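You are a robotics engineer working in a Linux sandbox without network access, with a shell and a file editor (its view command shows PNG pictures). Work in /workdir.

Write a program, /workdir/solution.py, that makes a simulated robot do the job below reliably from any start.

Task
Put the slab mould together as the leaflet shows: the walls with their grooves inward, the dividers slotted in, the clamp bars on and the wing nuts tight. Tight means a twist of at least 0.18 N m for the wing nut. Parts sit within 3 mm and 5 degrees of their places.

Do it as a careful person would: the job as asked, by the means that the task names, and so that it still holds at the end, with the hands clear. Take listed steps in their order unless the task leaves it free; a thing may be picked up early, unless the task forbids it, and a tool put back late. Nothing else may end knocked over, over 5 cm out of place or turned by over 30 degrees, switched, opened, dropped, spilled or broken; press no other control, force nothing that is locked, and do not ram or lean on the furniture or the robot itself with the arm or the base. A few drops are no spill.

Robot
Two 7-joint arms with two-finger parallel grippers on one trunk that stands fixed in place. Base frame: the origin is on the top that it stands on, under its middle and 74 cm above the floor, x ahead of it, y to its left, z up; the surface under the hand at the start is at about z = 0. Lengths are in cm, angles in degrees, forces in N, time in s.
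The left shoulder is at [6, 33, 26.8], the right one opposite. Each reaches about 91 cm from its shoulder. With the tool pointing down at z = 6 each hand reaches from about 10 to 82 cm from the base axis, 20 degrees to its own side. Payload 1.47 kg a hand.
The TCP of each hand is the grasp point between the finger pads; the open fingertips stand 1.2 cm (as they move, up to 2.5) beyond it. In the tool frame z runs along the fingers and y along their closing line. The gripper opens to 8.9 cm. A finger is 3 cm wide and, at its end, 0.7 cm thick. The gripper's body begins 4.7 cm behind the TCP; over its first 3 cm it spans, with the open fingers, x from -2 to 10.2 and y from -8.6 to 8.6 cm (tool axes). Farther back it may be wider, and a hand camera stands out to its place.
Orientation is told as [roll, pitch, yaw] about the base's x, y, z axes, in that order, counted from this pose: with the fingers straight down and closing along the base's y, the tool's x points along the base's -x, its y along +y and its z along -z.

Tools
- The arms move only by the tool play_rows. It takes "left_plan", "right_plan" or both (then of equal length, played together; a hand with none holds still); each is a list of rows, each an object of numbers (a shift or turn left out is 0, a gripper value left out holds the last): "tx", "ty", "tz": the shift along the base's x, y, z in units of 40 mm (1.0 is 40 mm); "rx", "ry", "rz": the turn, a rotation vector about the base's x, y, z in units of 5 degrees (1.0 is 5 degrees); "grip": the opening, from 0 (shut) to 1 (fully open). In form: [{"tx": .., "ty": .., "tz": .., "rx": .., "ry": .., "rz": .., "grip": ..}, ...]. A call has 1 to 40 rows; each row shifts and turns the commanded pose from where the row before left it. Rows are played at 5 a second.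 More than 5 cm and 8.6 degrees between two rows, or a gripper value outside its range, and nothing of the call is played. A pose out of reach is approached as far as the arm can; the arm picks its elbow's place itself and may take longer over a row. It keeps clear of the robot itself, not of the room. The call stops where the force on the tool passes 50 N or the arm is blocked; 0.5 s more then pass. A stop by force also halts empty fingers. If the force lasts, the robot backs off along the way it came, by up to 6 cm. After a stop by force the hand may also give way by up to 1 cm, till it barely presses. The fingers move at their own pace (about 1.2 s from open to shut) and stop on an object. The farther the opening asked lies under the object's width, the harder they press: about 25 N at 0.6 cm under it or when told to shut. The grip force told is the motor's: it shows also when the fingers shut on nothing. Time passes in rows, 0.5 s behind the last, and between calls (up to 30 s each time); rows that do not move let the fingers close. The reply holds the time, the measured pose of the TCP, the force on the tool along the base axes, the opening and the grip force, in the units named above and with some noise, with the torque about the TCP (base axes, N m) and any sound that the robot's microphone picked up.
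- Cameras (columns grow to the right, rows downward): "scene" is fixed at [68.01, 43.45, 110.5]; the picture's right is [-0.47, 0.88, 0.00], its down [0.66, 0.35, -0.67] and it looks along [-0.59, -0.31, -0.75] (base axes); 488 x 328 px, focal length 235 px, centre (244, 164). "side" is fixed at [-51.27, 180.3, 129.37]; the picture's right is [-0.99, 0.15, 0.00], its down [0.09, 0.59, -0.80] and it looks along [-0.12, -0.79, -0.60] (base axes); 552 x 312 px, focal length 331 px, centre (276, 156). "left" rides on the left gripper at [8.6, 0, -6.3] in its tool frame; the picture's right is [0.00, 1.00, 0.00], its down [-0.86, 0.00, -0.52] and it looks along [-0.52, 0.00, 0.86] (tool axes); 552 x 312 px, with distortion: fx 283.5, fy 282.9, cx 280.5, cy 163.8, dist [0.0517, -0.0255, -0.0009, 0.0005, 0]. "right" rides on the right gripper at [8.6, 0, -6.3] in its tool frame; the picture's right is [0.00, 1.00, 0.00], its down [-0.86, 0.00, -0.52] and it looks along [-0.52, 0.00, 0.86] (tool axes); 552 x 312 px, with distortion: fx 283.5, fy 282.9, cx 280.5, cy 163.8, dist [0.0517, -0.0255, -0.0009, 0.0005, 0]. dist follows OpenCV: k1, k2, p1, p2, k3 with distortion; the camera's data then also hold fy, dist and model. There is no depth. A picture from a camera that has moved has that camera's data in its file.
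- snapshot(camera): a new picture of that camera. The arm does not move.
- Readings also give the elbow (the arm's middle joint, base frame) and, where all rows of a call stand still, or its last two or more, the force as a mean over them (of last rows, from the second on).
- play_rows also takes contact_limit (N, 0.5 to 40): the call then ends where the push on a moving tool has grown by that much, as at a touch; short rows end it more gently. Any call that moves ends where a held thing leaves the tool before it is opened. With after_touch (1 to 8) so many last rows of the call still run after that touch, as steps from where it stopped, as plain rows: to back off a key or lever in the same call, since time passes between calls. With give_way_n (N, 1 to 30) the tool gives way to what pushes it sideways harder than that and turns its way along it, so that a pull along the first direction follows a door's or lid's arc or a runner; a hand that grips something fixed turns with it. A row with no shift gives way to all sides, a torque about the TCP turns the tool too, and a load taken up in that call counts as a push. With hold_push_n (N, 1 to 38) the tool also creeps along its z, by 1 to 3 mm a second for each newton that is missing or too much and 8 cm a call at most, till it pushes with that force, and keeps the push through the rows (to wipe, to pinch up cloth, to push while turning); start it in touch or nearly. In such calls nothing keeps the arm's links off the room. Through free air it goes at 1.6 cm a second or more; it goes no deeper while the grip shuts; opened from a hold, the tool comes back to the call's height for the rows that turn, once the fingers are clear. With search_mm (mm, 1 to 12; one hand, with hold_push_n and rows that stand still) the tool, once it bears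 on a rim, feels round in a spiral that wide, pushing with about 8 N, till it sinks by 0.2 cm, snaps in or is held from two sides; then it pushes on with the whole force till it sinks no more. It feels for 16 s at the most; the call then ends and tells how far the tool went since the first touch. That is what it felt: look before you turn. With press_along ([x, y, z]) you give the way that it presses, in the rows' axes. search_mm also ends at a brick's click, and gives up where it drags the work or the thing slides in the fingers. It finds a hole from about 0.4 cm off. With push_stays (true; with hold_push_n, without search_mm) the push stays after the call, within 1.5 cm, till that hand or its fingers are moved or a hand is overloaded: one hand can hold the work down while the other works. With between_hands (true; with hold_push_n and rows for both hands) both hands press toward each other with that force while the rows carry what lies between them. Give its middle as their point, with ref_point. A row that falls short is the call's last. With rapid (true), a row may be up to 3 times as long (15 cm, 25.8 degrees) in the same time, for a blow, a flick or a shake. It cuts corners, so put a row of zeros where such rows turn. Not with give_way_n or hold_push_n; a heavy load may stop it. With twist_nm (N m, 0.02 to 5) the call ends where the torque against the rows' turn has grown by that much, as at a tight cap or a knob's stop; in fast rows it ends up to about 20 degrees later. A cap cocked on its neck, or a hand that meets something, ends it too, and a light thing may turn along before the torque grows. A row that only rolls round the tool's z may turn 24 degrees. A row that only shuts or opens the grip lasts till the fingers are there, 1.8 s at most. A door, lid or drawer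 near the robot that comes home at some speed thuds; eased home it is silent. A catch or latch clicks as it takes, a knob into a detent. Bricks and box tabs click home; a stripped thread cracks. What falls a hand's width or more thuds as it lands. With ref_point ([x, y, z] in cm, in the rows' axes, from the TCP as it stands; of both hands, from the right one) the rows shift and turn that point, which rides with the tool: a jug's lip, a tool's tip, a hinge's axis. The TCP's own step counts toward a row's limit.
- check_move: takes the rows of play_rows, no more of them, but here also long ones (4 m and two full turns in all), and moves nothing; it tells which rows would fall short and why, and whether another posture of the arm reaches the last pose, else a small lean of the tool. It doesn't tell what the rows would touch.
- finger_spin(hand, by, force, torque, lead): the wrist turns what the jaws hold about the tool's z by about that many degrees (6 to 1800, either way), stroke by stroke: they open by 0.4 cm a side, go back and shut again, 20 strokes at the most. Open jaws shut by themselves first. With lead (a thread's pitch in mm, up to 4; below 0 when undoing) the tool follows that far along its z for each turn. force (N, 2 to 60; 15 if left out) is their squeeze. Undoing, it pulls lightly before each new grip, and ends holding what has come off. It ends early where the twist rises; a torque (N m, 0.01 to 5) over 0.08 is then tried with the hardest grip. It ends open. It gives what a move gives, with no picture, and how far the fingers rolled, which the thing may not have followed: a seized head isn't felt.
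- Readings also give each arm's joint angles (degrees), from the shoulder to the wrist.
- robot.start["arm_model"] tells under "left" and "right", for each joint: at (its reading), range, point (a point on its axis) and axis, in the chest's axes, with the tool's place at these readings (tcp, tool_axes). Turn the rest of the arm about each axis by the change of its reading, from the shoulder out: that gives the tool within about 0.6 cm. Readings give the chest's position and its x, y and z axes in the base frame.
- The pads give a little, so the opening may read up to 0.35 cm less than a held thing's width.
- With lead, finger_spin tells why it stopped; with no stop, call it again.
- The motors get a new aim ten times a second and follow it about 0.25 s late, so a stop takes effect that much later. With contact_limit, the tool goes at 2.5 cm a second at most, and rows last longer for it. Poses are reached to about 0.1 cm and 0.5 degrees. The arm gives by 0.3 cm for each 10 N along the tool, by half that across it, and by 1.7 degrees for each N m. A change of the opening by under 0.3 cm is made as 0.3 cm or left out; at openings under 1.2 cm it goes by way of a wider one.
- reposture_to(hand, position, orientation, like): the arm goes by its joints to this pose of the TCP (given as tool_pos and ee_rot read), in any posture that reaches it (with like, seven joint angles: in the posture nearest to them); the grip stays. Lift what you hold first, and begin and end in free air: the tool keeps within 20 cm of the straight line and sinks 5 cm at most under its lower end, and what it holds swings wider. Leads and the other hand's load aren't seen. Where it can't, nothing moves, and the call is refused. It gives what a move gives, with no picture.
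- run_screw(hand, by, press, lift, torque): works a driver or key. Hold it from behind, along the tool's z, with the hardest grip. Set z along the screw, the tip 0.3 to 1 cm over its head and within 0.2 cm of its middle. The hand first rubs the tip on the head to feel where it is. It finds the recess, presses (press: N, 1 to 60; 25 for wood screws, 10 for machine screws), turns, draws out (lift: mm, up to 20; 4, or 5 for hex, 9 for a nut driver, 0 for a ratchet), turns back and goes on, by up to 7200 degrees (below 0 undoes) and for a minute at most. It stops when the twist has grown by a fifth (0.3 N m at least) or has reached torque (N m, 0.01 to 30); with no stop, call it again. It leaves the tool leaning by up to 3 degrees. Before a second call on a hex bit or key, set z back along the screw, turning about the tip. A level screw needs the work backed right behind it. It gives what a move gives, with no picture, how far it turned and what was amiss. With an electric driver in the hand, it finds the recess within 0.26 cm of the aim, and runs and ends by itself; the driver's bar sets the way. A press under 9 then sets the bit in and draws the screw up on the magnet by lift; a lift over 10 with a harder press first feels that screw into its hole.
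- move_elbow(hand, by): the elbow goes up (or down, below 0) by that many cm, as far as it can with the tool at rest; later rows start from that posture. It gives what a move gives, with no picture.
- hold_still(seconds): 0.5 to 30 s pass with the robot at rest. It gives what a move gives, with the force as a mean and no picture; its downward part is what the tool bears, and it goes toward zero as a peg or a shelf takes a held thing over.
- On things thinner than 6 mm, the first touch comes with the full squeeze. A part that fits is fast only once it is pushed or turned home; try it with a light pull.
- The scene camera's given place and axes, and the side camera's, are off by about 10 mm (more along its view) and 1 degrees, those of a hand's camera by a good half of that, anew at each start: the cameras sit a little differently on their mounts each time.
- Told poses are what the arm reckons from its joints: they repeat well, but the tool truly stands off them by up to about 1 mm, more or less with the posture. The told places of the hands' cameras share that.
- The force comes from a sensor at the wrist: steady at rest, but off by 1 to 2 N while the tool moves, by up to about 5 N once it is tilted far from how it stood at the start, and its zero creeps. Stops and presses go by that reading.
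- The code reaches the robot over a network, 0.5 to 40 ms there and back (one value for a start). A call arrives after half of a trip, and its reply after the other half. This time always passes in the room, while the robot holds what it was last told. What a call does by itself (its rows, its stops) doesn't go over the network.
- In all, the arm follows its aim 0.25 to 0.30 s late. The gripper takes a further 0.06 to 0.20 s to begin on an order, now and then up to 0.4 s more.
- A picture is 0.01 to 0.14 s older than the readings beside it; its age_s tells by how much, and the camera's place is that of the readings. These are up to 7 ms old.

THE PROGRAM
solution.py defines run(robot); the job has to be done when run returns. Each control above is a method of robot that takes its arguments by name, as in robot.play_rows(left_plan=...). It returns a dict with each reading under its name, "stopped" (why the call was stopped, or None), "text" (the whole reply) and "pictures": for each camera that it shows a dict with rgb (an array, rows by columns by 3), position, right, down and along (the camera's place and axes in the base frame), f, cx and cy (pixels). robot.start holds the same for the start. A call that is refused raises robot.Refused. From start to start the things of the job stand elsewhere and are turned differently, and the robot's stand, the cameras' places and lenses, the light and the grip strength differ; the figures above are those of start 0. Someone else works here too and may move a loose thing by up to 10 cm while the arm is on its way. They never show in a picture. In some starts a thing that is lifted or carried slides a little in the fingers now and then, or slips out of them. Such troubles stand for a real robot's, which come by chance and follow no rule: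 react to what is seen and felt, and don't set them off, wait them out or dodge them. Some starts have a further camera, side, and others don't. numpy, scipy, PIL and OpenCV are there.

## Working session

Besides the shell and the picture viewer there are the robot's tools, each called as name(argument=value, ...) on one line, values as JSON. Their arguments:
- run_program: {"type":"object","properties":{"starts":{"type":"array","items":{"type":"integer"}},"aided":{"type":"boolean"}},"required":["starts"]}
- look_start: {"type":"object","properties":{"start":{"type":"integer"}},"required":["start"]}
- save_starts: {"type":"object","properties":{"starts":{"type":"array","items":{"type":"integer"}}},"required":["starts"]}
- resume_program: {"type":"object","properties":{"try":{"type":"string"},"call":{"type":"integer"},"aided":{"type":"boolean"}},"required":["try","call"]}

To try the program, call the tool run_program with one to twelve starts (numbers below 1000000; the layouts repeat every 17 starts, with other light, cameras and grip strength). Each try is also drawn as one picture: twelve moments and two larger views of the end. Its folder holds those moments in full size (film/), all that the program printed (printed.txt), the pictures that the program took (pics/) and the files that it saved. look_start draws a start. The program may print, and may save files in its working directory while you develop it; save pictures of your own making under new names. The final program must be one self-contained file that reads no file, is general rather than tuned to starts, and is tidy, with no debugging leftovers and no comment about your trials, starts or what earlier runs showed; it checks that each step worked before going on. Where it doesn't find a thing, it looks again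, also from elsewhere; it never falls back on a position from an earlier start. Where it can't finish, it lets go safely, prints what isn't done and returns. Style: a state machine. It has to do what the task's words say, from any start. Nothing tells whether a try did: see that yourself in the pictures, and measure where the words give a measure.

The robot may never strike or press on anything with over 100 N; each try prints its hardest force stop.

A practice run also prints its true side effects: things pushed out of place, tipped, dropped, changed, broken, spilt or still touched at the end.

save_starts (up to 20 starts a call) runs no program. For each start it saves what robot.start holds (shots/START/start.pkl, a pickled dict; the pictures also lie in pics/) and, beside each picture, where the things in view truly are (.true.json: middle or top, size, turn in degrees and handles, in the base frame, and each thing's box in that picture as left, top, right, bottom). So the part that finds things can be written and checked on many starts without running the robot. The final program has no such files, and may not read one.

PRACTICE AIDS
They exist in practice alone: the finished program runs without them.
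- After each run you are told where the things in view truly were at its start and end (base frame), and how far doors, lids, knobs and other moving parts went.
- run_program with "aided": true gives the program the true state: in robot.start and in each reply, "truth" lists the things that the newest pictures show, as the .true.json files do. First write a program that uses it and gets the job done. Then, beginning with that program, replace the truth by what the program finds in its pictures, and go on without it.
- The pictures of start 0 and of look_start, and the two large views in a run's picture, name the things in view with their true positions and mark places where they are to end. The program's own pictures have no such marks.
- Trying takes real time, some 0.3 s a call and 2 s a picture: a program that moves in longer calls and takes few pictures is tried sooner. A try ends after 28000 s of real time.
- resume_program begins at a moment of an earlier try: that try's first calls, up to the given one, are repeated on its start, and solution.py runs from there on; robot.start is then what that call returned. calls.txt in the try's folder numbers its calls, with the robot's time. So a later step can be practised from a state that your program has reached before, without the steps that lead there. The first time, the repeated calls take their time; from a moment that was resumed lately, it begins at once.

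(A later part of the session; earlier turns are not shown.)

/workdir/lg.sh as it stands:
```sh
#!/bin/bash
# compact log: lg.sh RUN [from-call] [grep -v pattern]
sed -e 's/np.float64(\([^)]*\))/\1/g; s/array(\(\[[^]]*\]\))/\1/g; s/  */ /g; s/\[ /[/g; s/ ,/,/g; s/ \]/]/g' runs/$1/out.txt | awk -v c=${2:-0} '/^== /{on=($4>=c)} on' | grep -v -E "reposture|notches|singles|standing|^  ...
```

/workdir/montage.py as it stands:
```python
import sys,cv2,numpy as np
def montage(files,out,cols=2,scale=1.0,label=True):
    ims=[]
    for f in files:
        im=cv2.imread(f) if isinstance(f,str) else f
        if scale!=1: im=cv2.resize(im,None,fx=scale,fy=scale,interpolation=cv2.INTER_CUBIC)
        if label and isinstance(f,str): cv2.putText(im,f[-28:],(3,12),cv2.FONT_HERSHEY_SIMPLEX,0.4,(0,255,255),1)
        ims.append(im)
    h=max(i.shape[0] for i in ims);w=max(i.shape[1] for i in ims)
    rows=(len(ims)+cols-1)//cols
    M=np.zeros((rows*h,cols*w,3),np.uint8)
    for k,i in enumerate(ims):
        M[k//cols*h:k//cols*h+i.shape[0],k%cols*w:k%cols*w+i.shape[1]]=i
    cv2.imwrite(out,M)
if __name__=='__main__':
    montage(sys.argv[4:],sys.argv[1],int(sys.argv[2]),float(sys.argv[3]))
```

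```bash
cd /workdir; cat src/c_arm.py; cat src/g_room.py
```

```text
# ---------------------------------------------------------------- arms

FULL_OPEN = 8.87
CAMERA_AT = np.array([8.6, 0.0, -6.3])
CAMERA_SLANT = 31.2
CAMERA_ALONG = spin(-CAMERA_SLANT * Y) @ Z
LOST, BUMPED = "left the tool", "force"
FOLDED = 179.0  # with the elbow bent further than this, the arm has to swing it out sideways


def finger_reach(opening):
    """How far the fingertips stand beyond the TCP at this opening."""
    return float(np.interp(opening, [0, 1.3, 2.7, 4.0, 5.0, 6.2, 7.5, 8.87],
                           [2.47, 2.53, 2.52, 2.44, 2.32, 2.09, 1.73, 1.24]))


def finger_boxes(opening):
    tip, pad, spans = finger_reach(opening), opening / 2, []
    for side in (1, -1):
        spans += [(-1.55, 1.55, side * pad, side * (pad + 0.7), tip - 5.0, tip),
                  (-1.0, 1.0, side * pad, side * (pad + 1.3), tip - 5.0, tip - 1.1),
                  (-1.7, 1.7, side * max(pad - 0.3, 0), side * (pad + 3.0), -4.7, tip - 4.3)]
    return Boxes.spanning(*spans)


def gripper_boxes(opening, body_margin=0.0):
    """The fingers, the gripper's body, and the camera on its bracket, in the tool's frame."""
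    knuckle = 6.0 + 0.29 * opening
    body = Boxes.spanning((-1.9, 1.9, 0.9 - knuckle, knuckle - 0.9, -5.6, -4.7), (-2.1, 2.1, -knuckle, knuckle, -9.0, -5.6),
                          (-3.0, 3.0, -5.6, 5.6, -10.0, -7.0), (-3.8, 3.8, -5.6, 5.6, -17.0, -10.0))
    camera = Boxes(CAMERA_AT - 1.9 * CAMERA_ALONG, spin(-CAMERA_SLANT * Y), (1.35, 1.35, 1.35))
    bracket = Boxes.rod(np.array([3.0, 0, -12.0]), CAMERA_AT - 3.0 * CAMERA_ALONG, 0.7)
    return finger_boxes(opening) + (body + camera + bracket).grown(body_margin)


class Chain:
    """Kinematics of one arm."""

    def __init__(self, model, chest):
        self.zero = np.array(model["at"], float)
        self.limits = np.array(model["range"], float)
        self.points = chest(model["point"])
        self.axes = np.array(model["axis"], float) @ chest.R.T
        self.axes /= np.linalg.norm(self.axes, axis=1)[:, None]
        axes = Rotation.from_matrix(np.array(model["tool_axes"], float).T).as_matrix()
        self.tool = chest @ Pose(model["tcp"], axes)
        self.shoulder = self.points[0]
        self.sense = np.sign(self.axes[0, 2])

    def frames(self, joints):
        """The tool's pose, and a point and the axis of every joint."""
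        R, p = np.eye(3), np.zeros(3)
        points, axes = [], []
        for point, axis, angle in zip(self.points, self.axes, joints - self.zero):
            points.append(R @ point + p)
            axes.append(R @ axis)
            R = R @ spin(axis * angle)
            p = points[-1] - R @ point
        return Pose(p, R) @ self.tool, np.array(points), np.array(axes)

    def links(self, joints):
        """Boxes around the upper arm, the forearm and the wrist."""
        tool, points, _ = self.frames(joints)
        return (Boxes.rod(points[1], points[2], 8.0, 5.0) + Boxes.rod(points[3], points[4], 7.5, 5.0)
                + Boxes.rod(points[4], points[6], 5.5, 4.5) + Boxes.rod(points[6], tool(-16 * Z), 4.2))

    def solve(self, pose, loosely=False):
        """Elbow-up joint angles for a tool pose, or None where it is out of reach."""
        azimuth = heading(pose.p - 25 * pose.R[:, 2] - self.shoulder)
        side = pose.R[:, 1]
        roll = (heading(side) - 90 - azimuth) % 360 if abs(side[2]) < 0.7 else \
            (heading(-pose.R[:, 0]) - azimuth) % 360
        joints = np.array([self.sense * azimuth, 0, 0, 115, 0, 65, self.sense * (180 - roll)])
        free = [0, 1, 3, 4, 5, 6]
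        for _ in range(40):
            tool, points, axes = self.frames(joints)
            shift, turn = tool.gap(pose)
            error = np.r_[shift, 20 * np.radians(turn)]
            if np.linalg.norm(error) < 0.02:
                joints[6] = wrap(joints[6])
                return joints if loosely or self.margin(joints) > 0 else None
            jacobian = np.c_[np.cross(axes, tool.p - points), 20 * axes].T[:, free]
            step = np.degrees(jacobian.T @ np.linalg.solve(jacobian @ jacobian.T + 0.3 * np.eye(6), error))
            joints[free] += step * min(1.0, 20 / np.abs(step).max())
        return None

    def arc(self, first, last):
        """The tool's poses on the way from one set of joint angles to another, without the ends."""
        distance = np.linalg.norm(self.frames(last)[0].p - self.frames(first)[0].p)
        count = math.ceil(max(np.abs(last - first).max() / 10, distance / 4, 1))
        return [self.frames(joints)[0] for joints in np.linspace(first, last, count + 1)[1:-1]]

    @staticmethod
    def folding(joints):
        """The bend of the elbow; a forearm that is rolled sideways comes nearer to the shoulder."""
        return joints[3] + 7 * abs(math.sin(math.radians(joints[4])))

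    def margin(self, joints):
        """Degrees left to the nearest joint limit, to a stretched elbow or wrist, or to a fully folded elbow."""
        above = np.delete(self.limits[:, 1] - joints, 3)
        return min((joints - self.limits[:, 0]).min(), above.min(), joints[3] - 27, joints[5] - 3,
                   19 + 3 * (FOLDED - self.folding(joints)))


def row(shift=(0, 0, 0), turn=(0, 0, 0), opening=None):
    values = dict(zip(("tx", "ty", "tz", "rx", "ry", "rz"),
                      [float(v) / 4 for v in shift] + [float(v) / 5 for v in turn]))
    if opening is not None:
        values["grip"] = float(np.clip(opening / FULL_OPEN, 0, 1))
    return values


def rows_between(start, end, step=3.0, turn_step=7.5):
    shift, turn = start.gap(end)
    count = max(1, math.ceil(max(np.linalg.norm(shift) / step, np.linalg.norm(turn) / turn_step)))
    return [row(shift / count, turn / count)] * count


def roll_rows(angle, step):
    """Rows that turn the tool about the vertical."""
    count = max(1, math.ceil(abs(angle) / step))
    return [row(turn=angle / count * Z)] * count


class Link:
    """The robot and its newest readings."""

    def __init__(self, robot):
        self.robot = robot
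        self.reading = dict(robot.start)

    def call(self, name, **arguments):
        try:
            reply = getattr(self.robot, name)(**arguments)
        except self.robot.Refused as refusal:
            raise NoWay(f"{name} was refused: {refusal}") from None
        self.reading.update(reply)
        return reply


class Arm:
    """Moves of one hand."""

    def __init__(self, link, hand):
        self.link, self.hand = link, hand
        start = link.robot.start
        chest = Pose(start["chest position"], Rotation.from_matrix(np.array(start["chest axes"]).T).as_matrix())
        self.chain = Chain(start["arm_model"][hand], chest)
        column = functools.partial(Boxes.column, *self.chain.shoulder[:2])
        self.stem = column(6.4, 0, 1.5) + column(5.0, 0, 33)
        self.pedestal = self.stem + column(7.5, 15, 33)
        self.held, self.held_width = None, 0.0
        self.balked = self.wary = False
        self.eye = Eye()

    def read(self, name):
        return np.array(self.link.reading[f"{self.hand}_{name}"], float)

    @property
    def pose(self):
        turn = Rotation.from_euler("xyz", self.read("ee_rot"), degrees=True).as_matrix()
        return Pose(self.read("tool_pos"), turn @ TOOL_DOWN)

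    @property
    def opening(self):
        return float(self.read("gripper_width"))

    @property
    def hand_boxes(self):
        """The gripper and what it holds, in the tool's frame."""
        return gripper_boxes(self.opening) + (self.held.boxes if self.held else Boxes())

    def boxes(self, margin=0.0):
        """The whole arm as it stands now, with a margin round its links."""
        links = self.chain.links(self.read("joint angles")).grown(margin)
        return self.pedestal + links + self.hand_boxes.placed(self.pose)

    def check_hold(self, stopped=None):
        if self.held and (self.opening < self.held_width / 2 or LOST in (stopped or "")):
            kind, self.held = self.held.kind, None
            raise Missing(f"the {kind.name} slipped out of the {self.hand} hand", kind, self.pose.p)

    def play(self, rows, **options):
        """Plays rows; returns why they were stopped, or None."""
        for first in range(0, len(rows), 40):
            stopped = self.link.call("play_rows", **{f"{self.hand}_plan": rows[first:first + 40]}, **options)["stopped"]
            self.check_hold(stopped)
            if stopped:
                return stopped
        return None

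    def line(self, goal, step=3.0):
        """A straight move through free air."""
        self.follow([goal], step)

    def follow(self, path, step=3.0):
        """Moves through a list of poses in free air; an arm that has once met something there goes by feel.

        It tries once more after a near miss, and where a thing that was only touched was taken for a lost one.
        """
        for _ in range(2):
            rows = [each for start, end in zip([self.pose] + path, path) for each in rows_between(start, end, step)]
            stopped = self.play(rows + [row()], **({"contact_limit": 15} if self.wary else {})) or ""
            shift, turn = map(np.linalg.norm, self.pose.gap(path[-1]))
            if not stopped and shift < 0.6 and turn < 2:
                return
            if BUMPED in stopped and LOST not in stopped:
                self.wary = True
                raise Trouble(f"the {self.hand} hand met something on its way")
            if not stopped and shift < 2:
                path = path[-1:]
            elif LOST not in stopped:
                break
        raise NoWay(f"the {self.hand} hand did not arrive: {stopped or 'it fell short'}")

    def straighten(self):
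        """Brings the elbow back over the arm where it has wandered off sideways without need."""
        plain = self.chain.solve(self.pose)
        if plain is not None and self.chain.folding(plain) < FOLDED:
            elbows = [self.chain.frames(joints)[1][2:4] for joints in (plain, self.read("joint angles"))]
            if np.linalg.norm(elbows[0] - elbows[1], axis=1).max() > 4:
                with contextlib.suppress(NoWay):
                    self.reposture(self.pose)

    def reposture(self, goal):
        """Goes to a pose by the joints, into the elbow-up posture."""
        joints = self.chain.solve(goal)
        if joints is None:
            raise NoWay(f"a pose is out of the {self.hand} hand's reach")
        angles = Rotation.from_matrix(goal.R @ TOOL_DOWN).as_euler("xyz", degrees=True)
        self.link.call("reposture_to", hand=self.hand, position=goal.p.tolist(),
                       orientation=angles.tolist(), like=joints.tolist())
        self.check_hold()

    def set_opening(self, opening):
        self.held = None
        self.play([row(opening=opening), row()])
        return self.opening

    def shut(self):
        """Shuts the fingers; returns the width of what they hold."""
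        self.play([row(opening=0), row()])
        return self.opening

    def release(self, opening, distance=7):
        """Opens the fingers and draws them back."""
        self.set_opening(opening)
        self.line(self.pose.backed(distance))

    def take(self, thing):
        """Notes a thing as held; the pads have centred it and turned it square to them."""
        pose = self.pose.inv() @ thing.pose
        side = max(np.r_[pose.R.T, -pose.R.T], key=lambda axis: axis[1])
        pose = pose.turned(np.degrees(np.cross(side, Y)), about=2 * Z)
        self.held = Thing(thing.kind, pose.moved(-pose(thing.kind.middle)[1] * Y))
        self.held_width = self.opening

    @property
    def load(self):
        """The held part where it is in the room."""
        return Thing(self.held.kind, self.pose @ self.held.pose)

    def holding(self, pose):
        """The tool's pose that brings the held part to a pose."""
        return pose @ self.held.pose.inv()

    def wrench(self):
        """Force and torque on the tool at rest."""
        self.play([row()] * 3)
        return self.read("contact_force"), self.read("wrist_torque")

    def twist(self, count):
        """The torque about the vertical on the tool at rest, as the mean of some readings."""
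        readings = []
        for _ in range(count):
            self.play([row()])
            readings.append(self.read("wrist_torque")[2])
        return np.mean(readings)

    def feel(self, shift, limit=3.0, step=0.15):
        """Moves until the tool touches something; tells whether it did."""
        shift = np.asarray(shift, float)
        count = max(1, math.ceil(np.linalg.norm(shift) / step))
        return self.play([row(shift / count)] * count, contact_limit=limit) is not None

    def settle(self, goal, reach=0.03, turn=0.09, tilt=0.13):
        """Brings the tool very near a pose.

        The arm comes to rest up to half a control step from its aim, and differently after each
        little excursion; so it makes excursions until the reading is good.
        """
        stages = ((lambda s, t: np.linalg.norm(t[:2]) < tilt, np.zeros(3), goal.R @ [0.9, 0.9, 0]),
                  (lambda s, t: abs(t[2]) < turn, np.zeros(3), 1.3 * Z),
                  (lambda s, t: np.linalg.norm(s[:2]) < reach and abs(s[2]) < 0.08, 0.5 * Z, np.zeros(3)))
        for stage, (good, away, twist) in enumerate(stages):
            for attempt in range(14):
                shift, angles = self.pose.gap(goal)
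                if good(shift, angles):
                    break
                gain = 1.0 if attempt == 0 else 0.45
                angles = angles * ([1, 1, 1], [0, 0, 1], [0, 0, 0])[stage]
                lift = away if stage else 0.3 * Z
                self.play([row(lift + gain * shift, twist + gain * angles), row(-lift, -twist), row()])


def looking_at(point, distance, yaw, slant):
    """The tool pose from which the hand camera looks at a point, so many degrees off the vertical."""
    R = tool_axes(yaw, CAMERA_SLANT - slant)
    return Pose(np.asarray(point, float) - R @ (CAMERA_AT + distance * CAMERA_ALONG), R)



# ---------------------------------------------------------------- keeping clear

TRUNK = Boxes.column(0, 0, 5.6, 0, 5) + Boxes.column(0, 0, 5.0, 5, 16) + Boxes.column(0, 0, 2.5, 16, 100)
BEHIND_TRUNK = Boxes.spanning((-100, -9, -18, 18, 0, 100))
WRIST_MARGIN = 10.0
DETOUR = np.array([25, 20, 0, 25, 20, 25, 40])
LEVERS = np.array([0.8, 0.9, 0, 0.7, 0.4, 0.5, 0.3])  # cm that the hand moves for a degree of each joint


def descent(height, end):
    """Poses straight down from a height to a pose, without that."""
    return [end.at_height(z) for z in np.arange(height, end.p[2] + 0.1, -4.0)]


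class Room:
    """What stands around the arms, and ways that keep clear of it."""

    def __init__(self, arms):
        self.arms = arms
        self.fixtures, self.other_work, self.cautious = Boxes(), Boxes(), True
        self.mould, self.loose, self.free_spots = None, [], []
        self.chance = np.random.default_rng(0)

    @property
    def things(self):
        return (self.mould.things if self.mould else []) + self.loose

    def other(self, arm):
        return self.arms[1 - self.arms.index(arm)]

    def obstacles(self, arm, without=(), other_arm=True):
        """Everything that this arm could hit; the other arm may be left out if it is to be parked."""
        other = self.other(arm)
        boxes = BENCH + TRUNK + self.fixtures + joined(thing.boxes for thing in self.things if thing not in without)
        boxes += self.other_work if self.cautious else Boxes()
        boxes += other.pedestal + Boxes.column(*other.chain.shoulder[:2], 12.5, 17, 36)
        return boxes + other.boxes(1.5) if other_arm else boxes

    @staticmethod
    def clearance(arm, joints, hand_boxes, obstacles):
        hand = hand_boxes.placed(arm.chain.frames(joints)[0])
        return min(hand.distance(obstacles + arm.stem.grown(0.4) + BEHIND_TRUNK),
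                   arm.chain.links(joints).distance(obstacles) + 1.0)

    def gap(self, arm, pose, hand_boxes, obstacles, wrist_margin=WRIST_MARGIN):
        """Clearance of an arm with its tool at a pose; minus infinity where it can't get there."""
        joints = arm.chain.solve(pose)
        if joints is None or arm.chain.margin(joints) < wrist_margin:
            return -math.inf
        return self.clearance(arm, joints, hand_boxes, obstacles)

    def effort(self, arm, pose, opening, thing=None, approach=7):
        """How awkward it is to come down to a pose with the fingers open; infinite where it can't be done."""
        hand, obstacles = gripper_boxes(opening, 0.7), self.obstacles(arm, [thing], other_arm=False)
        if any(self.gap(arm, via, hand, obstacles) < 0.1 for via in (pose, pose.raised(2.5))):
            return math.inf
        clearance = self.gap(arm, pose.backed(approach), hand, obstacles)
        if clearance < 0.5:
            return math.inf
        joints = arm.chain.solve(pose)
        return max(0, 30 - arm.chain.margin(joints)) / 6 + max(0, 3 - clearance) / 2 + abs(joints[3] - 120) / 60

    @staticmethod
    def within_reach(arm, pose):
        """The pose, drawn toward the shoulder if it would stretch the arm."""
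        inward = unit((arm.chain.shoulder - pose.p) * [1, 1, 0])
        for pull in np.arange(0, 20, 1.5):
            joints = arm.chain.solve(pose.moved(pull * inward))
            if joints is not None and joints[3] > 36:
                return pose.moved(pull * inward)
        return pose

    @staticmethod
    def plain_routes(arm, goal):
        """Straight to the goal; or up, across and down, the lowest first."""
        start, chain = arm.pose, arm.chain
        arc = chain.arc(chain.solve(start, loosely=True), chain.solve(goal))
        shares = np.linspace(0, 1, len(arc) + 2)[1:-1]
        chord = [Pose(start.p + share * (goal.p - start.p), via.R) for share, via in zip(shares, arc)]
        inward = [via.moved(12 * math.sin(math.pi * share) * unit((chain.shoulder - via.p) * [1, 1, 0]))
                  for share, via in zip(shares, arc)]
        yield [], chord, []
        for height, track in itertools.product(np.arange(max(start.p[2], goal.p[2]), 52, 4.0), (chord, arc, inward)):
            yield descent(height, start)[::-1], [via.at_height(height) for via in track], descent(height, goal)

    def winding_route(self, first, last, is_free):
        """Joint angles along a free way, or None: two trees of paths grow toward each other from its ends."""
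        def branches(path, aim):
            count = math.ceil(np.linalg.norm((aim - path[-1]) * LEVERS) / 2.5)
            steps = list(itertools.takewhile(is_free, np.linspace(path[-1], aim, count + 1)[1:]))
            return [path + steps[:length] for length in range(len(steps) + 1)], len(steps) == count

        def grow(tree, aim):
            paths, arrived = branches(min(tree, key=lambda path: np.linalg.norm((aim - path[-1]) * LEVERS)), aim)
            tree += paths[1:]
            return paths[-1], arrived

        trees = [[first]], [[last]]
        for attempt in range(300):
            side = attempt % 2
            around = first + self.chance.random() * (last - first)
            ours, _ = grow(trees[side], around + self.chance.normal(size=7) * DETOUR * min(1.3, 0.5 + attempt / 60))
            theirs, met = grow(trees[1 - side], ours[-1])
            if met:
                route = theirs + ours[-2::-1] if side else ours + theirs[-2::-1]
                for _ in range(25):
                    start, end = sorted(self.chance.integers(len(route), size=2))
                    paths, arrived = branches(route[:start + 1], route[end])
                    route = paths[-1] + route[end + 1:] if arrived else route
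                return route[1:-1]
        return None

    def way(self, arm, goal):
        """Poses that lead safely to the goal, each with its clearance. After a balk, a winding way comes first."""
        obstacles, hand, chain = self.obstacles(arm), arm.hand_boxes, arm.chain
        first, last = chain.solve(arm.pose, loosely=True), chain.solve(goal)
        if first is None or last is None:
            raise NoWay(f"a pose is out of the {arm.hand} hand's reach")
        ends = [(end.p, self.clearance(arm, joints, hand, obstacles) - 0.3) for end, joints in ((arm.pose, first), (goal, last))]

        def plain(need):
            for route in self.plain_routes(arm, goal):
                leasts = min(need, ends[0][1]), need, min(need, ends[1][1])
                vias = [(self.within_reach(arm, via), least) for stretch, least in zip(route, leasts) for via in stretch]
                if all(self.gap(arm, via, hand, obstacles, 2) >= least for via, least in vias):
                    joints = [first] + [chain.solve(via) for via, _ in vias] + [last]
                    if np.abs(np.diff(joints, axis=0)).max() < 45:
                        return joints[1:-1]
            return None

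        def winding(need):
            def is_free(joints):
                point = chain.frames(joints)[0].p
                least = min(need, *(slack + 0.1 * np.linalg.norm(point - end) for end, slack in ends))
                return (chain.margin(joints) >= min(5, chain.margin(first), chain.margin(last))
                        and joints[5] >= min(20, first[5], last[5]) and self.clearance(arm, joints, hand, obstacles) >= least)
            return self.winding_route(first, last, is_free)

        for need, search in itertools.product((2.0, 0.8), (winding, plain) if arm.balked else (plain, winding)):
            route = search(need)
            log('   way', arm.hand, search.__name__, need, route and len(route)) if search is winding or need < 2 else None
            if route is not None:
                return [(chain.frames(via)[0], self.clearance(arm, via, hand, obstacles)) for via in route] + [(goal, 0.0)]
        raise NoWay(f"no free way was found for the {arm.hand} hand")

    def go(self, arm, goal):
        """Moves along a free way, in legs between which the elbow is brought back."""
        way, leg = self.way(arm, goal), []
        arm.balked = True
        for via, gap in way:
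            leg.append(via)
            if via is goal or len(leg) >= 7 and gap > 4:
                arm.follow(leg)
                if via is not goal:
                    arm.straighten()
                leg = []
        arm.balked = False

    def back_out(self, arm):
        """Feels a hand up and toward its own side of the room, after a move that went wrong."""
        if arm.pose.p[2] < 18:
            arm.feel((18 - arm.pose.p[2]) * Z, limit=10, step=0.5)
        if arm.balked:
            home = arm.chain.shoulder + 36 * unit((arm.pose.p - arm.chain.shoulder) * [1, 1, 0])
            arm.feel(6 * unit(home - arm.pose.p), limit=10, step=0.5)
        arm.straighten()

    def park(self, arm):
        """Takes an arm out of the other's way, as far to its own side as the room allows."""
        side = np.sign(arm.chain.shoulder[1])
        hand, obstacles = arm.hand_boxes, self.obstacles(arm)
        for azimuth in side * np.array([85, 65, 45, 25, 5, -15, -30, -45]):
            for radius in (32, 26):
                goal = Pose(arm.chain.shoulder * [1, 1, 0] + radius * direction(azimuth) + 34 * Z,
                            tool_axes(azimuth + 180))
                if np.linalg.norm(goal.p - arm.pose.p) < 1:
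                    return
                if self.gap(arm, goal, hand, obstacles) > 3:
                    with contextlib.suppress(NoWay):
                        return self.go(arm, goal)
        raise Trouble(f"no place was found to park the {arm.hand} arm")

    def view(self, arm):
        """A new picture of this arm's camera."""
        picture = arm.link.call("snapshot", camera=arm.hand)["pictures"][arm.hand]
        fingers = finger_boxes(arm.opening).grown(0.15).placed(arm.pose)
        return View(picture, arm.eye, TRUNK + self.other(arm).boxes() + arm.pedestal + fingers)

    def viewpoints(self, arm, point, distance, count, slants=(CAMERA_SLANT, 15, 45, 0, 55)):
        """Up to so many safe poses from which the camera sees a point, spread round it."""
        hand = arm.hand_boxes
        obstacles = self.obstacles(arm, other_arm=False)
        screens = self.fixtures + TRUNK + arm.pedestal + self.other(arm).pedestal
        azimuth, poses = heading(point - arm.chain.shoulder), []
        for roll in range(20, 341, 20):
            for slant in slants:
                pose = looking_at(point, distance, azimuth + roll, slant)
                if (self.gap(arm, pose, hand, obstacles, 17) > 2.5
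                        and not screens.hide(point[None], pose(CAMERA_AT))[0]):
                    poses.append(pose)
                    break
        picks = sorted({int((index + 0.5) * len(poses) / count) for index in range(count)})
        poses = [poses[index] for index in picks] if poses else []
        return poses if (arm.pose.yaw + 180 - azimuth) % 360 < 180 else poses[::-1]

    def views_from(self, arm, poses):
        """Pictures from those of the poses that can be reached."""
        views = []
        if poses:
            self.park(self.other(arm))
        for pose in poses:
            with contextlib.suppress(NoWay):
                self.go(arm, pose)
                views.append(self.view(arm))
        return views
```

```bash
cd /workdir; W=260 ./lg.sh 032_start53 660 "mould q|peck|   at|turned|regrip" | head -90; cat devlog.py; cat off.py
```

```text
== check_part call 667 real 1705 clock 1141.7 shot 76
 long wall [-0.027 0.021 -0.] -0.11
 long wall [-0.023 -0.024 -0.] 0.15
 short wall [-0.014 -0.054 -0.] 0.05
 short wall [0.006 -0.025 -0.] -0.10
 two-slot divider [0.065 -0.017 -0.] -0.20
 one-slot divider [-0.012 -0.004 -0.] -0.05
 one-slot divider [-0.002 -0. -0.] -0.04
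 clamp bar [0.137 0.001 -0.] 0.02
 clamp bar [0.014 0. -0.] 0.03
== choose call 670 real 1708 clock 1145.0 shot 77
 plan wing nut [19.898 36.859 0.75] [('left', [0.396, 1.634, -0.826], [-0.168, -0.863, 0.476], 5.5, None, 0), ('right', [0., 0., 3.787], [0., 0., -1.], 0.1, [9., -11., 8.2], 210)] [[31.96, 28.842, 9.521]] None
== hover call 670 real 1709 clock 1145.0 shot 77
 refit nut q 0.78 1 ([0.062, 0.011, 0.001], [-0., 0., -0.408])
 relocated [19.907 36.871 0.656] [0.033 -0.021 -0.103] [0.523 0.962 -2.021]
== reach_down call 679 real 1731 clock 1168.8 shot 78
 down True ([-0.043, 0.05, 0.177], [-0.269, 0.077, -0.168])
== pick_up call 682 real 1736 clock 1174.6 shot 78
 gripped 2.28 3.541570191070281 ([-0.283, -0.08, -0.223], [-0.318, 0.164, -0.169])
 TROUBLE the fingers missed the wing nut
== regroup call 685 real 1740 clock 1179.3 shot 78
== choose call 687 real 1745 clock 1184.8 shot 78
 plan wing nut [19.907 36.871 0.656] [('left', [0.366, 1.69, -0.822], [-0.152, -0.871, 0.468], 8.4, None, 0), ('right', [0., 0., 3.787], [0., 0., -1.], 0.1, [9., -11., 8.2], 210)] [[31.964, 28.825, 9.495]] None
== hover call 687 real 1745 clock 1184.8 shot 78
 refit nut q 0.73 1 ([-0.179, 0.258, 0.005], [-0., 0., -2.642])
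 relocated [19.544 37.219 0.607] [-0.359 0.322 -0.016] [0.37 -2.026 -1.559]
== reach_down call 690 real 1749 clock 1188.0 shot 79
 down False ([-0.075, 0.04, 0.14], [0.138, -0.266, 0.412])
== pick_up call 692 real 1753 clock 1192.6 shot 79
 gripped 1.76 3.538551179932152 ([-0.345, -0.04, -0.15], [-0.081, -0.268, 0.354])
 TROUBLE the fingers missed the wing nut
== regroup call 695 real 1759 clock 1197.6 shot 79
== choose call 696 real 1763 clock 1201.7 shot 79
 plan wing nut [19.544 37.219 0.607] [('left', [0.385, 1.589, -0.864], [-0.163, -0.852, 0.497], 11.6, None, 0), ('right', [0., 0., 3.787], [0., 0., -1.], 0.1, [9., -11., 8.2], 210)] [[31.958, 28.855, 9.561]] None
== hover call 696 real 1764 clock 1201.7 shot 79
 refit nut q 0.54 1 ([-0.542, 0.597, 0.003], [-0., 0., -2.745])
 relocated [19.237 37.561 0.737] [-0.379 0.408 0.197] [0.842 -4.083 4.911]
== reach_down call 699 real 1768 clock 1204.9 shot 80
 down True ([-0.011, 0.135, 0.276], [-0.03, -0.137, -0.07])
== pick_up call 702 real 1775 clock 1212.1 shot 80
 gripped 1.76 3.5456797931398016 ([-0.131, 0.065, -0.114], [0.023, -0.221, -0.17])
 TROUBLE the fingers missed the wing nut
== regroup call 705 real 1781 clock 1217.0 shot 80
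== choose call 707 real 1786 clock 1222.9 shot 80
 plan wing nut [43.411 36.49 0.602] [('left', [-0.101, 1.756, -0.197], [0.039, -0.952, 0.305], 1.3, None, 0), ('right', [0., 0., 3.787], [0., 0., -1.], 0.1, [9., -11., 8.2], 210)] [[40.015, 28.932, 9.232]] None
== hover call 707 real 1787 clock 1222.9 shot 80
 refit nut q 0.84 1 ([0., -0.025, 0.], [0., 0., 0.035])
 relocated [43.412 36.437 0.55] [-0.008 -0.078 -0.061] [1.122 -0.767 0.878]
== reach_down call 710 real 1794 clock 1228.6 shot 81
 down True ([0.071, 0.069, 0.116], [-0.013, -0.099, 0.015])
== pick_up call 713 real 1800 clock 1234.4 shot 81
 gripped 3.52 3.5282342229822663 ([-0.019, 0.109, -0.074], [-0.013, -0.099, -0.185])
== hand_over call 717 real 1806 clock 1239.5 shot 81
 way right winding 2.0 57
 refit nut q 0.87 1 ([0.007, 0.018, -0.131], [-1.674, -0.125, 0.098])
 reach (0, 0) ([-0.044, -0.079, -0.024], [-0.222, 0.553, 0.159])
 taken 0.36 ([-0.2, 1.3, 3.1], [-0.13, 0.05, 0.04])
== set_level call 739 real 1873 clock 1287.4 shot 83
 TROUBLE the wing nut slipped out of the right hand
 from [50.3 33.4 8.1 102.3 94.5 22.3 152.] goal [39.369 22.022 15.629] [52.087 24.272 0. 108.187 72.642 34.738 104.259]
 at right [39.83 24.44 15.59] [48.8 -16.8 18.1] [48.9 26.8 7. 106. 80.9 27.1 139.] F [0.4 0.5 0.5] T [-0.13 0.06 0.01] w 0.0 22.6
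 heard: thud | stopped in row 7 (right hand): the held thing left the tool; the commanded pose is now the measured one
== search_near call 740 real 1876 clock 1289.6 shot 83
 way right winding 2.0 59
 nut? 0.49 q 0.81 [34.58 38.44 0.9] [34.557 38.473 1.049] 3
 nut? 0.22 q 0.81 [35.58 37.94 3.] [34.562 38.461 1.063] 3
 nut? 0.14 q 0.37 [38.83 9.44 3.] [37.344 8.547 2.959] 4
 nut? 0.13 q 0.39 [36.33 9.44 3.] [36.864 8.585 3.855] 3
 nut? 0.13 q 0.11 [40.58 9.44 8.5] [39.851 8.442 6.676] 3
 nut? 0.13 q 0.28 [31.08 9.44 3.] [30.948 8.917 3.182] 2
 nut? 0.13 q 0.19 [37.83 35.44 8.5] [37.173 36.369 6.562] 3
 find wing nut [39.83 24.44 2.] [([34.557, 38.473, 1.049], [-0.062, 0.022, 0.998])]
== choose call 766 real 1924 clock 1338.7 shot 87
 plan wing nut [34.557 38.473 1.049] [('left', [0., 0., 3.787], [0., 0., -1.], 0.3, [-9., -11., 8.2], 120)] [] None
== hover call 766 real 1924 clock 1338.7 shot 87
 refit nut q 0.75 1 ([0.018, 0.037, -0.001], [-0., 0., -0.242])
 relocated [34.589 38.478 1.06] [0.073 0.02 0.01] [0.826 -2.231 -1.045]
== reach_down call 770 real 1932 clock 1346.4 shot 88
 down False ([-0.053, 0.035, 0.071], [-0.035, -0.137, -0.227])
== pick_up call 772 real 1935 clock 1350.8 shot 88
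 gripped 0.36 0.37 ([-0.113, -0.055, -0.019], [-0.035, -0.137, -0.227])
== set_level call 776 real 1942 clock 1355.8 shot 88
 rest True [-9. -8. 8.2] 0.061 ([0.1, 0.3, 0.2], [-0.06, 0.02, 0.])
== line_up call 787 real 1975 clock 1376.3 shot 89
 line up ([-0.014, -0.029, 0.04], [0.081, 0.058, -0.116])
 line up ([0.023, 0.012, 0.077], [0.081, 0.058, -0.007])
== seat call 800 real 1996 clock 1389.0 shot 91
 at -0.55 [0.011 0.001 0.653]
 pressed [0. 0.] -0.01 [[-0.395, -0.21, 0.], [0.038, -0.015, -0.02]]
== run_down call 805 real 2013 clock 1397.1 shot 91


# ================= dev only
import pickle, time
np.set_printoptions(precision=3,suppress=True,linewidth=200)
OUT=open('out.txt','w')
def log(*a): print(*a,file=OUT,flush=True)
def st(tag,a): log(tag,a.hand,a.pose.p,a.read('ee_rot'),a.read('joint angles'),'F',a.read('contact_force'),'T',a.read('wrist_torque'),'w',a.opening,a.read('grasp_force'))
SHOTS=[]; TAG=['']
_view=Room.view
def _v(self,arm):
    v=_view(self,arm); r=arm.link.reading
    SHOTS.append(dict(hand=arm.hand,tag=TAG[0],picture=r['pictures'][arm.hand],reading={k:x for k,x in r.items() if k not in('pictures','text')})); v.number=len(SHOTS)-1
    return v
Room.view=_v
_ti=Trouble.__init__
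def _t(self,*a): log('   TROUBLE',*a); Exception.__init__(self,*a)
Trouble.__init__=_t
_rep=Arm.reposture
def _r(self,goal): log('   reposture',self.hand,self.read('joint angles')); _rep(self,goal)
Arm.reposture=_r
def dump(robot): pickle.dump(dict(shots=SHOTS,start={k:v for k,v in robot.start.items() if k!='pictures'}),open('shots.pkl','wb'))
_arr=Arm.follow
def _a(self,path,step=3.0):
    j=self.read('joint angles'); goal=path[-1]
    try: _arr(self,path,step)
    except Trouble:
        log('     from',j,'goal',goal.p,self.chain.solve(goal,True)); st('     at',self); log('     ',said(self.link.reading['text'])); raise
Arm.follow=_a
import io, base64, zlib
CALLS=[0]
_call=Link.call
def _c(self,name,**k):
    r=_call(self,name,**k); CALLS[0]+=1; return r
Link.call=_c
def _named():
    d={k:v for k,v in globals().items() if isinstance(v,(type,Kind)) and getattr(v,'__module__','')==Kind.__module__}
    return d
class _P(pickle.Pickler):
    def persistent_id(s,o):
        if isinstance(o,Link): return 'link'
        if isinstance(o,View): return 'view'
        return s.names.get(id(o))
def save_state(job,state):
    f=io.BytesIO(); p=_P(f); p.names={id(v):k for k,v in _named().items()}; job.reading={k:x for k,x in job.arms[0].link.reading.items() if k not in('pictures','text','truth')}; p.dump((job,state.__name__))
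    STATES[CALLS[0]]=base64.b64encode(zlib.compress(f.getvalue())).decode()
STATES={}
def load_state(robot,text):
    link=Link(robot)
    class U(pickle.Unpickler):
        def persistent_load(s,k): return link if k=='link' else None if k=='view' else globals()[k]
    job,name=U(io.BytesIO(zlib.decompress(base64.b64decode(text)))).load()
    job.views=[]
    return job,getattr(job,name)
def dump(robot):
    pickle.dump(dict(shots=SHOTS,start={k:v for k,v in robot.start.items() if k!='pictures'}),open('shots.pkl','wb'))
    pickle.dump(STATES,open('states.pkl','wb'))
RESUME=None
JOB=[None]
def STOP(job,state): return False
_ls=load_state
def load_state(robot,text):
    job,state=_ls(robot,text)
    for t in job.room.things+([job.plan.thing] if job.plan else []): t.views=[v for v in t.views if v]
    upgrade(job)
    return job,state
def said(t): return ' | '.join(l for l in t.split('\n') if not l.startswith(('left_','right_','chest','clock')) and 'joints allow' not in l)[:400]

def upgrade(job):
    room=job.room
    room.__dict__.setdefault('chance',np.random.default_rng(0)); room.__dict__.setdefault('cautious',True)
    for a in job.arms: a.__dict__.setdefault('balked',False); a.__dict__.setdefault('wary',False); c=functools.partial(Boxes.column,*a.chain.shoulder[:2]); a.stem=c(6.4,0,1.5)+c(5,0,33)
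    m=room.mould
    if m:
        m.__dict__.setdefault('untried',[m.steps[-1][c] for c in (0,3,1,2)]*2)
        for p in m.places: p.home=THREAD_TOP if p.kind is NUT else p.pose.p[2]
    job.__dict__.setdefault('unchecked',False)
    if job.plan: job.plan.__dict__.setdefault('misses',0); job.plan.__dict__.setdefault('push',None)
    if m:
        for p,q in zip(m.places,[q for s in leaflet_steps() for q in s]): p.rests=q.rests
    if 'other_work' not in room.__dict__:
        f=room.fixtures; foot=Pose(f.centres[2],f.axes[2])@Pose((0,-29.75,-75))
        room.fixtures=leaflet_boxes(foot)+wall_boxes(foot)+Boxes(f.centres[3:],f.axes[3:],f.halves[3:]); room.other_work=leaflet_boxes(foot,36,120)
        parts=[t for t in room.loose if t.kind in (ONE_SLOT,TWO_SLOT)]
        if parts: room.other_work+=Holder(parts,job.bench,21.5,1.75).beyond
import sys,json,glob,os,pickle,time
exec(open('/workdir/tmp/lib.py').read())
log=print
from montage import montage
np.set_printoptions(precision=3,suppress=True,linewidth=200)
CAM=Pose([8.64,0,-6.24],np.c_[[0,1,0],[-.8552,0,-.5182],[-.5182,0,.8552]])
def load_view(png,eye,opening=8.87):
    j=json.load(open(png[:-4]+'.json')); j['rgb']=cv2.imread(png)[...,::-1].copy()
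    v=View(j,eye,Boxes()); v.robot_boxes=gripper_boxes(opening).placed(v.told@CAM.inv()).grown(.2); v.name=os.path.basename(png); return v
def draw(v,things,k=2,reach=1.5,gamma=.8,others=()):
    im=cv2.resize(((v.rgb[...,::-1]/255.)**gamma*255).astype(np.uint8),None,fx=k,fy=k,interpolation=cv2.INTER_CUBIC)
    c=v.colours()
    for t in things:
        m=Match(v,c,t,joined(o.boxes for o in list(things)+list(others) if o is not t).grown(.15),reach)
        for p,h in zip(v.project(m.points),m.hits):
            cv2.circle(im,tuple(((p+.5)*k-.5).round().astype(int)),1 if k>2 else 0,(0,255,0) if h else (0,0,255),-1)
    return im
def edge_report(views,thing,others=()):
    """mean outward offset in cm for every straight edge"""
    o=thing.outline(); key=np.round(np.c_[o.outward,(o.points*o.outward).sum(1),o.points[:,2]],2); acc={}
    for v in views:
        m=Match(v,v.colours(),thing,joined(x.boxes for x in others if x is not thing).grown(.15),2)
        rate=(m.pull*(o.outward[m.index]@thing.pose.R.T)).sum(1)
        for i,d,r,s in zip(m.index,m.offset,rate,m.strength):
            if s>3: acc.setdefault(tuple(key[i]),[]).append((d/r,d))
    for k,a in sorted(acc.items()):
        a=np.array(a)
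        if len(a)>8: print('  n',np.array(k[:2]),'at',k[3],'z',k[4],'N',len(a),'cm %.3f px %.2f mad %.2f'%(np.median(a[:,0]),np.median(a[:,1]),np.median(abs(a[:,1]-np.median(a[:,1])))))
class FakeRobot:
    def __init__(s,start): s.start=start
def load_shots(path,eyes=None):
    D=pickle.load(open(path,'rb')); link=Link(FakeRobot(D['start'])); arms=[Arm(link,h) for h in HANDS]
    eyes=eyes or {h:Eye() for h in HANDS}; V=[]
    for s in D['shots']:
        link.reading.update(s['reading']); a=arms[HANDS.index(s['hand'])]; o=arms[1-HANDS.index(s['hand'])]
        fingers=finger_boxes(a.opening)
        v=View(s['picture'],eyes[s['hand']],TRUNK+o.boxes()+a.pedestal+fingers.placed(a.pose).grown(.15)); v.hand=s['hand']; v.truth=s['reading'].get('truth',[]); v.tag=s.get('tag'); v.tool=a.pose; V.append(v)
    return V,eyes,arms,D
def gray(a,k=1):
    lo,hi=np.percentile(a,[.2,99.9]); im=np.clip((a-lo)/(hi-lo),0,1)*255
    return cv2.resize(cv2.cvtColor(im.astype(np.uint8),cv2.COLOR_GRAY2BGR),None,fx=k,fy=k)
def all_truth(V):
    T=[]
    for v in V:
        for t in v.truth:
            if not any(t['name']==u['name'] and np.allclose(t['centre'],u['centre'],atol=.3) for u in T): T.append(t)
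    return T
import base64,zlib,io
def state_of(run,call,link=None):
    S=pickle.load(open(f'runs/{run}/states.pkl','rb'))
    class U(pickle.Unpickler):
        def persistent_load(s,k): return link if k=='link' else None if k=='view' else globals()[k]
    return U(io.BytesIO(zlib.decompress(base64.b64decode(S[call])))).load()[0]
def load_run(run,call):
    job=state_of(run,call); V,eyes,arms,D=load_shots(f'runs/{run}/shots.pkl',{a.hand:a.eye for a in job.arms})
    for a in job.arms: a.link=arms[0].link
    return V,job

def job_at(run,call):
    D=pickle.load(open(f'runs/{run}/shots.pkl','rb')); link=Link(FakeRobot(D['start'])); job=state_of(run,call,link)
    link.reading.update(getattr(job,'reading',{})); upgrade(job); return job
def put(arm,pose,opening=None):
    r=arm.link.reading; r[arm.hand+'_tool_pos']=pose.p; r[arm.hand+'_ee_rot']=Rotation.from_matrix(pose.R@TOOL_DOWN).as_euler('xyz',degrees=True); r[arm.hand+'_joint angles']=arm.chain.solve(pose,True)
    if opening is not None: r[arm.hand+'_gripper_width']=opening

def upgrade(job):
    room=job.room
    room.__dict__.setdefault('chance',np.random.default_rng(0)); room.__dict__.setdefault('cautious',True)
    for a in job.arms: a.__dict__.setdefault('balked',False); a.__dict__.setdefault('wary',False); c=functools.partial(Boxes.column,*a.chain.shoulder[:2]); a.stem=c(6.4,0,1.5)+c(5,0,33)
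    m=room.mould
    if m:
        m.__dict__.setdefault('untried',[m.steps[-1][c] for c in (0,3,1,2)]*2)
        for p in m.places: p.home=THREAD_TOP if p.kind is NUT else p.pose.p[2]
    job.__dict__.setdefault('unchecked',False)
    if job.plan: job.plan.__dict__.setdefault('misses',0); job.plan.__dict__.setdefault('push',None)
    if m:
        for p,q in zip(m.places,[q for s in leaflet_steps() for q in s]): p.rests=q.rests
    if 'other_work' not in room.__dict__:
        f=room.fixtures; foot=Pose(f.centres[2],f.axes[2])@Pose((0,-29.75,-75))
        room.fixtures=leaflet_boxes(foot)+wall_boxes(foot)+Boxes(f.centres[3:],f.axes[3:],f.halves[3:]); room.other_work=leaflet_boxes(foot,36,120)
        parts=[t for t in room.loose if t.kind in (ONE_SLOT,TWO_SLOT)]
        if parts: room.other_work+=Holder(parts,job.bench,21.5,1.75).beyond
```

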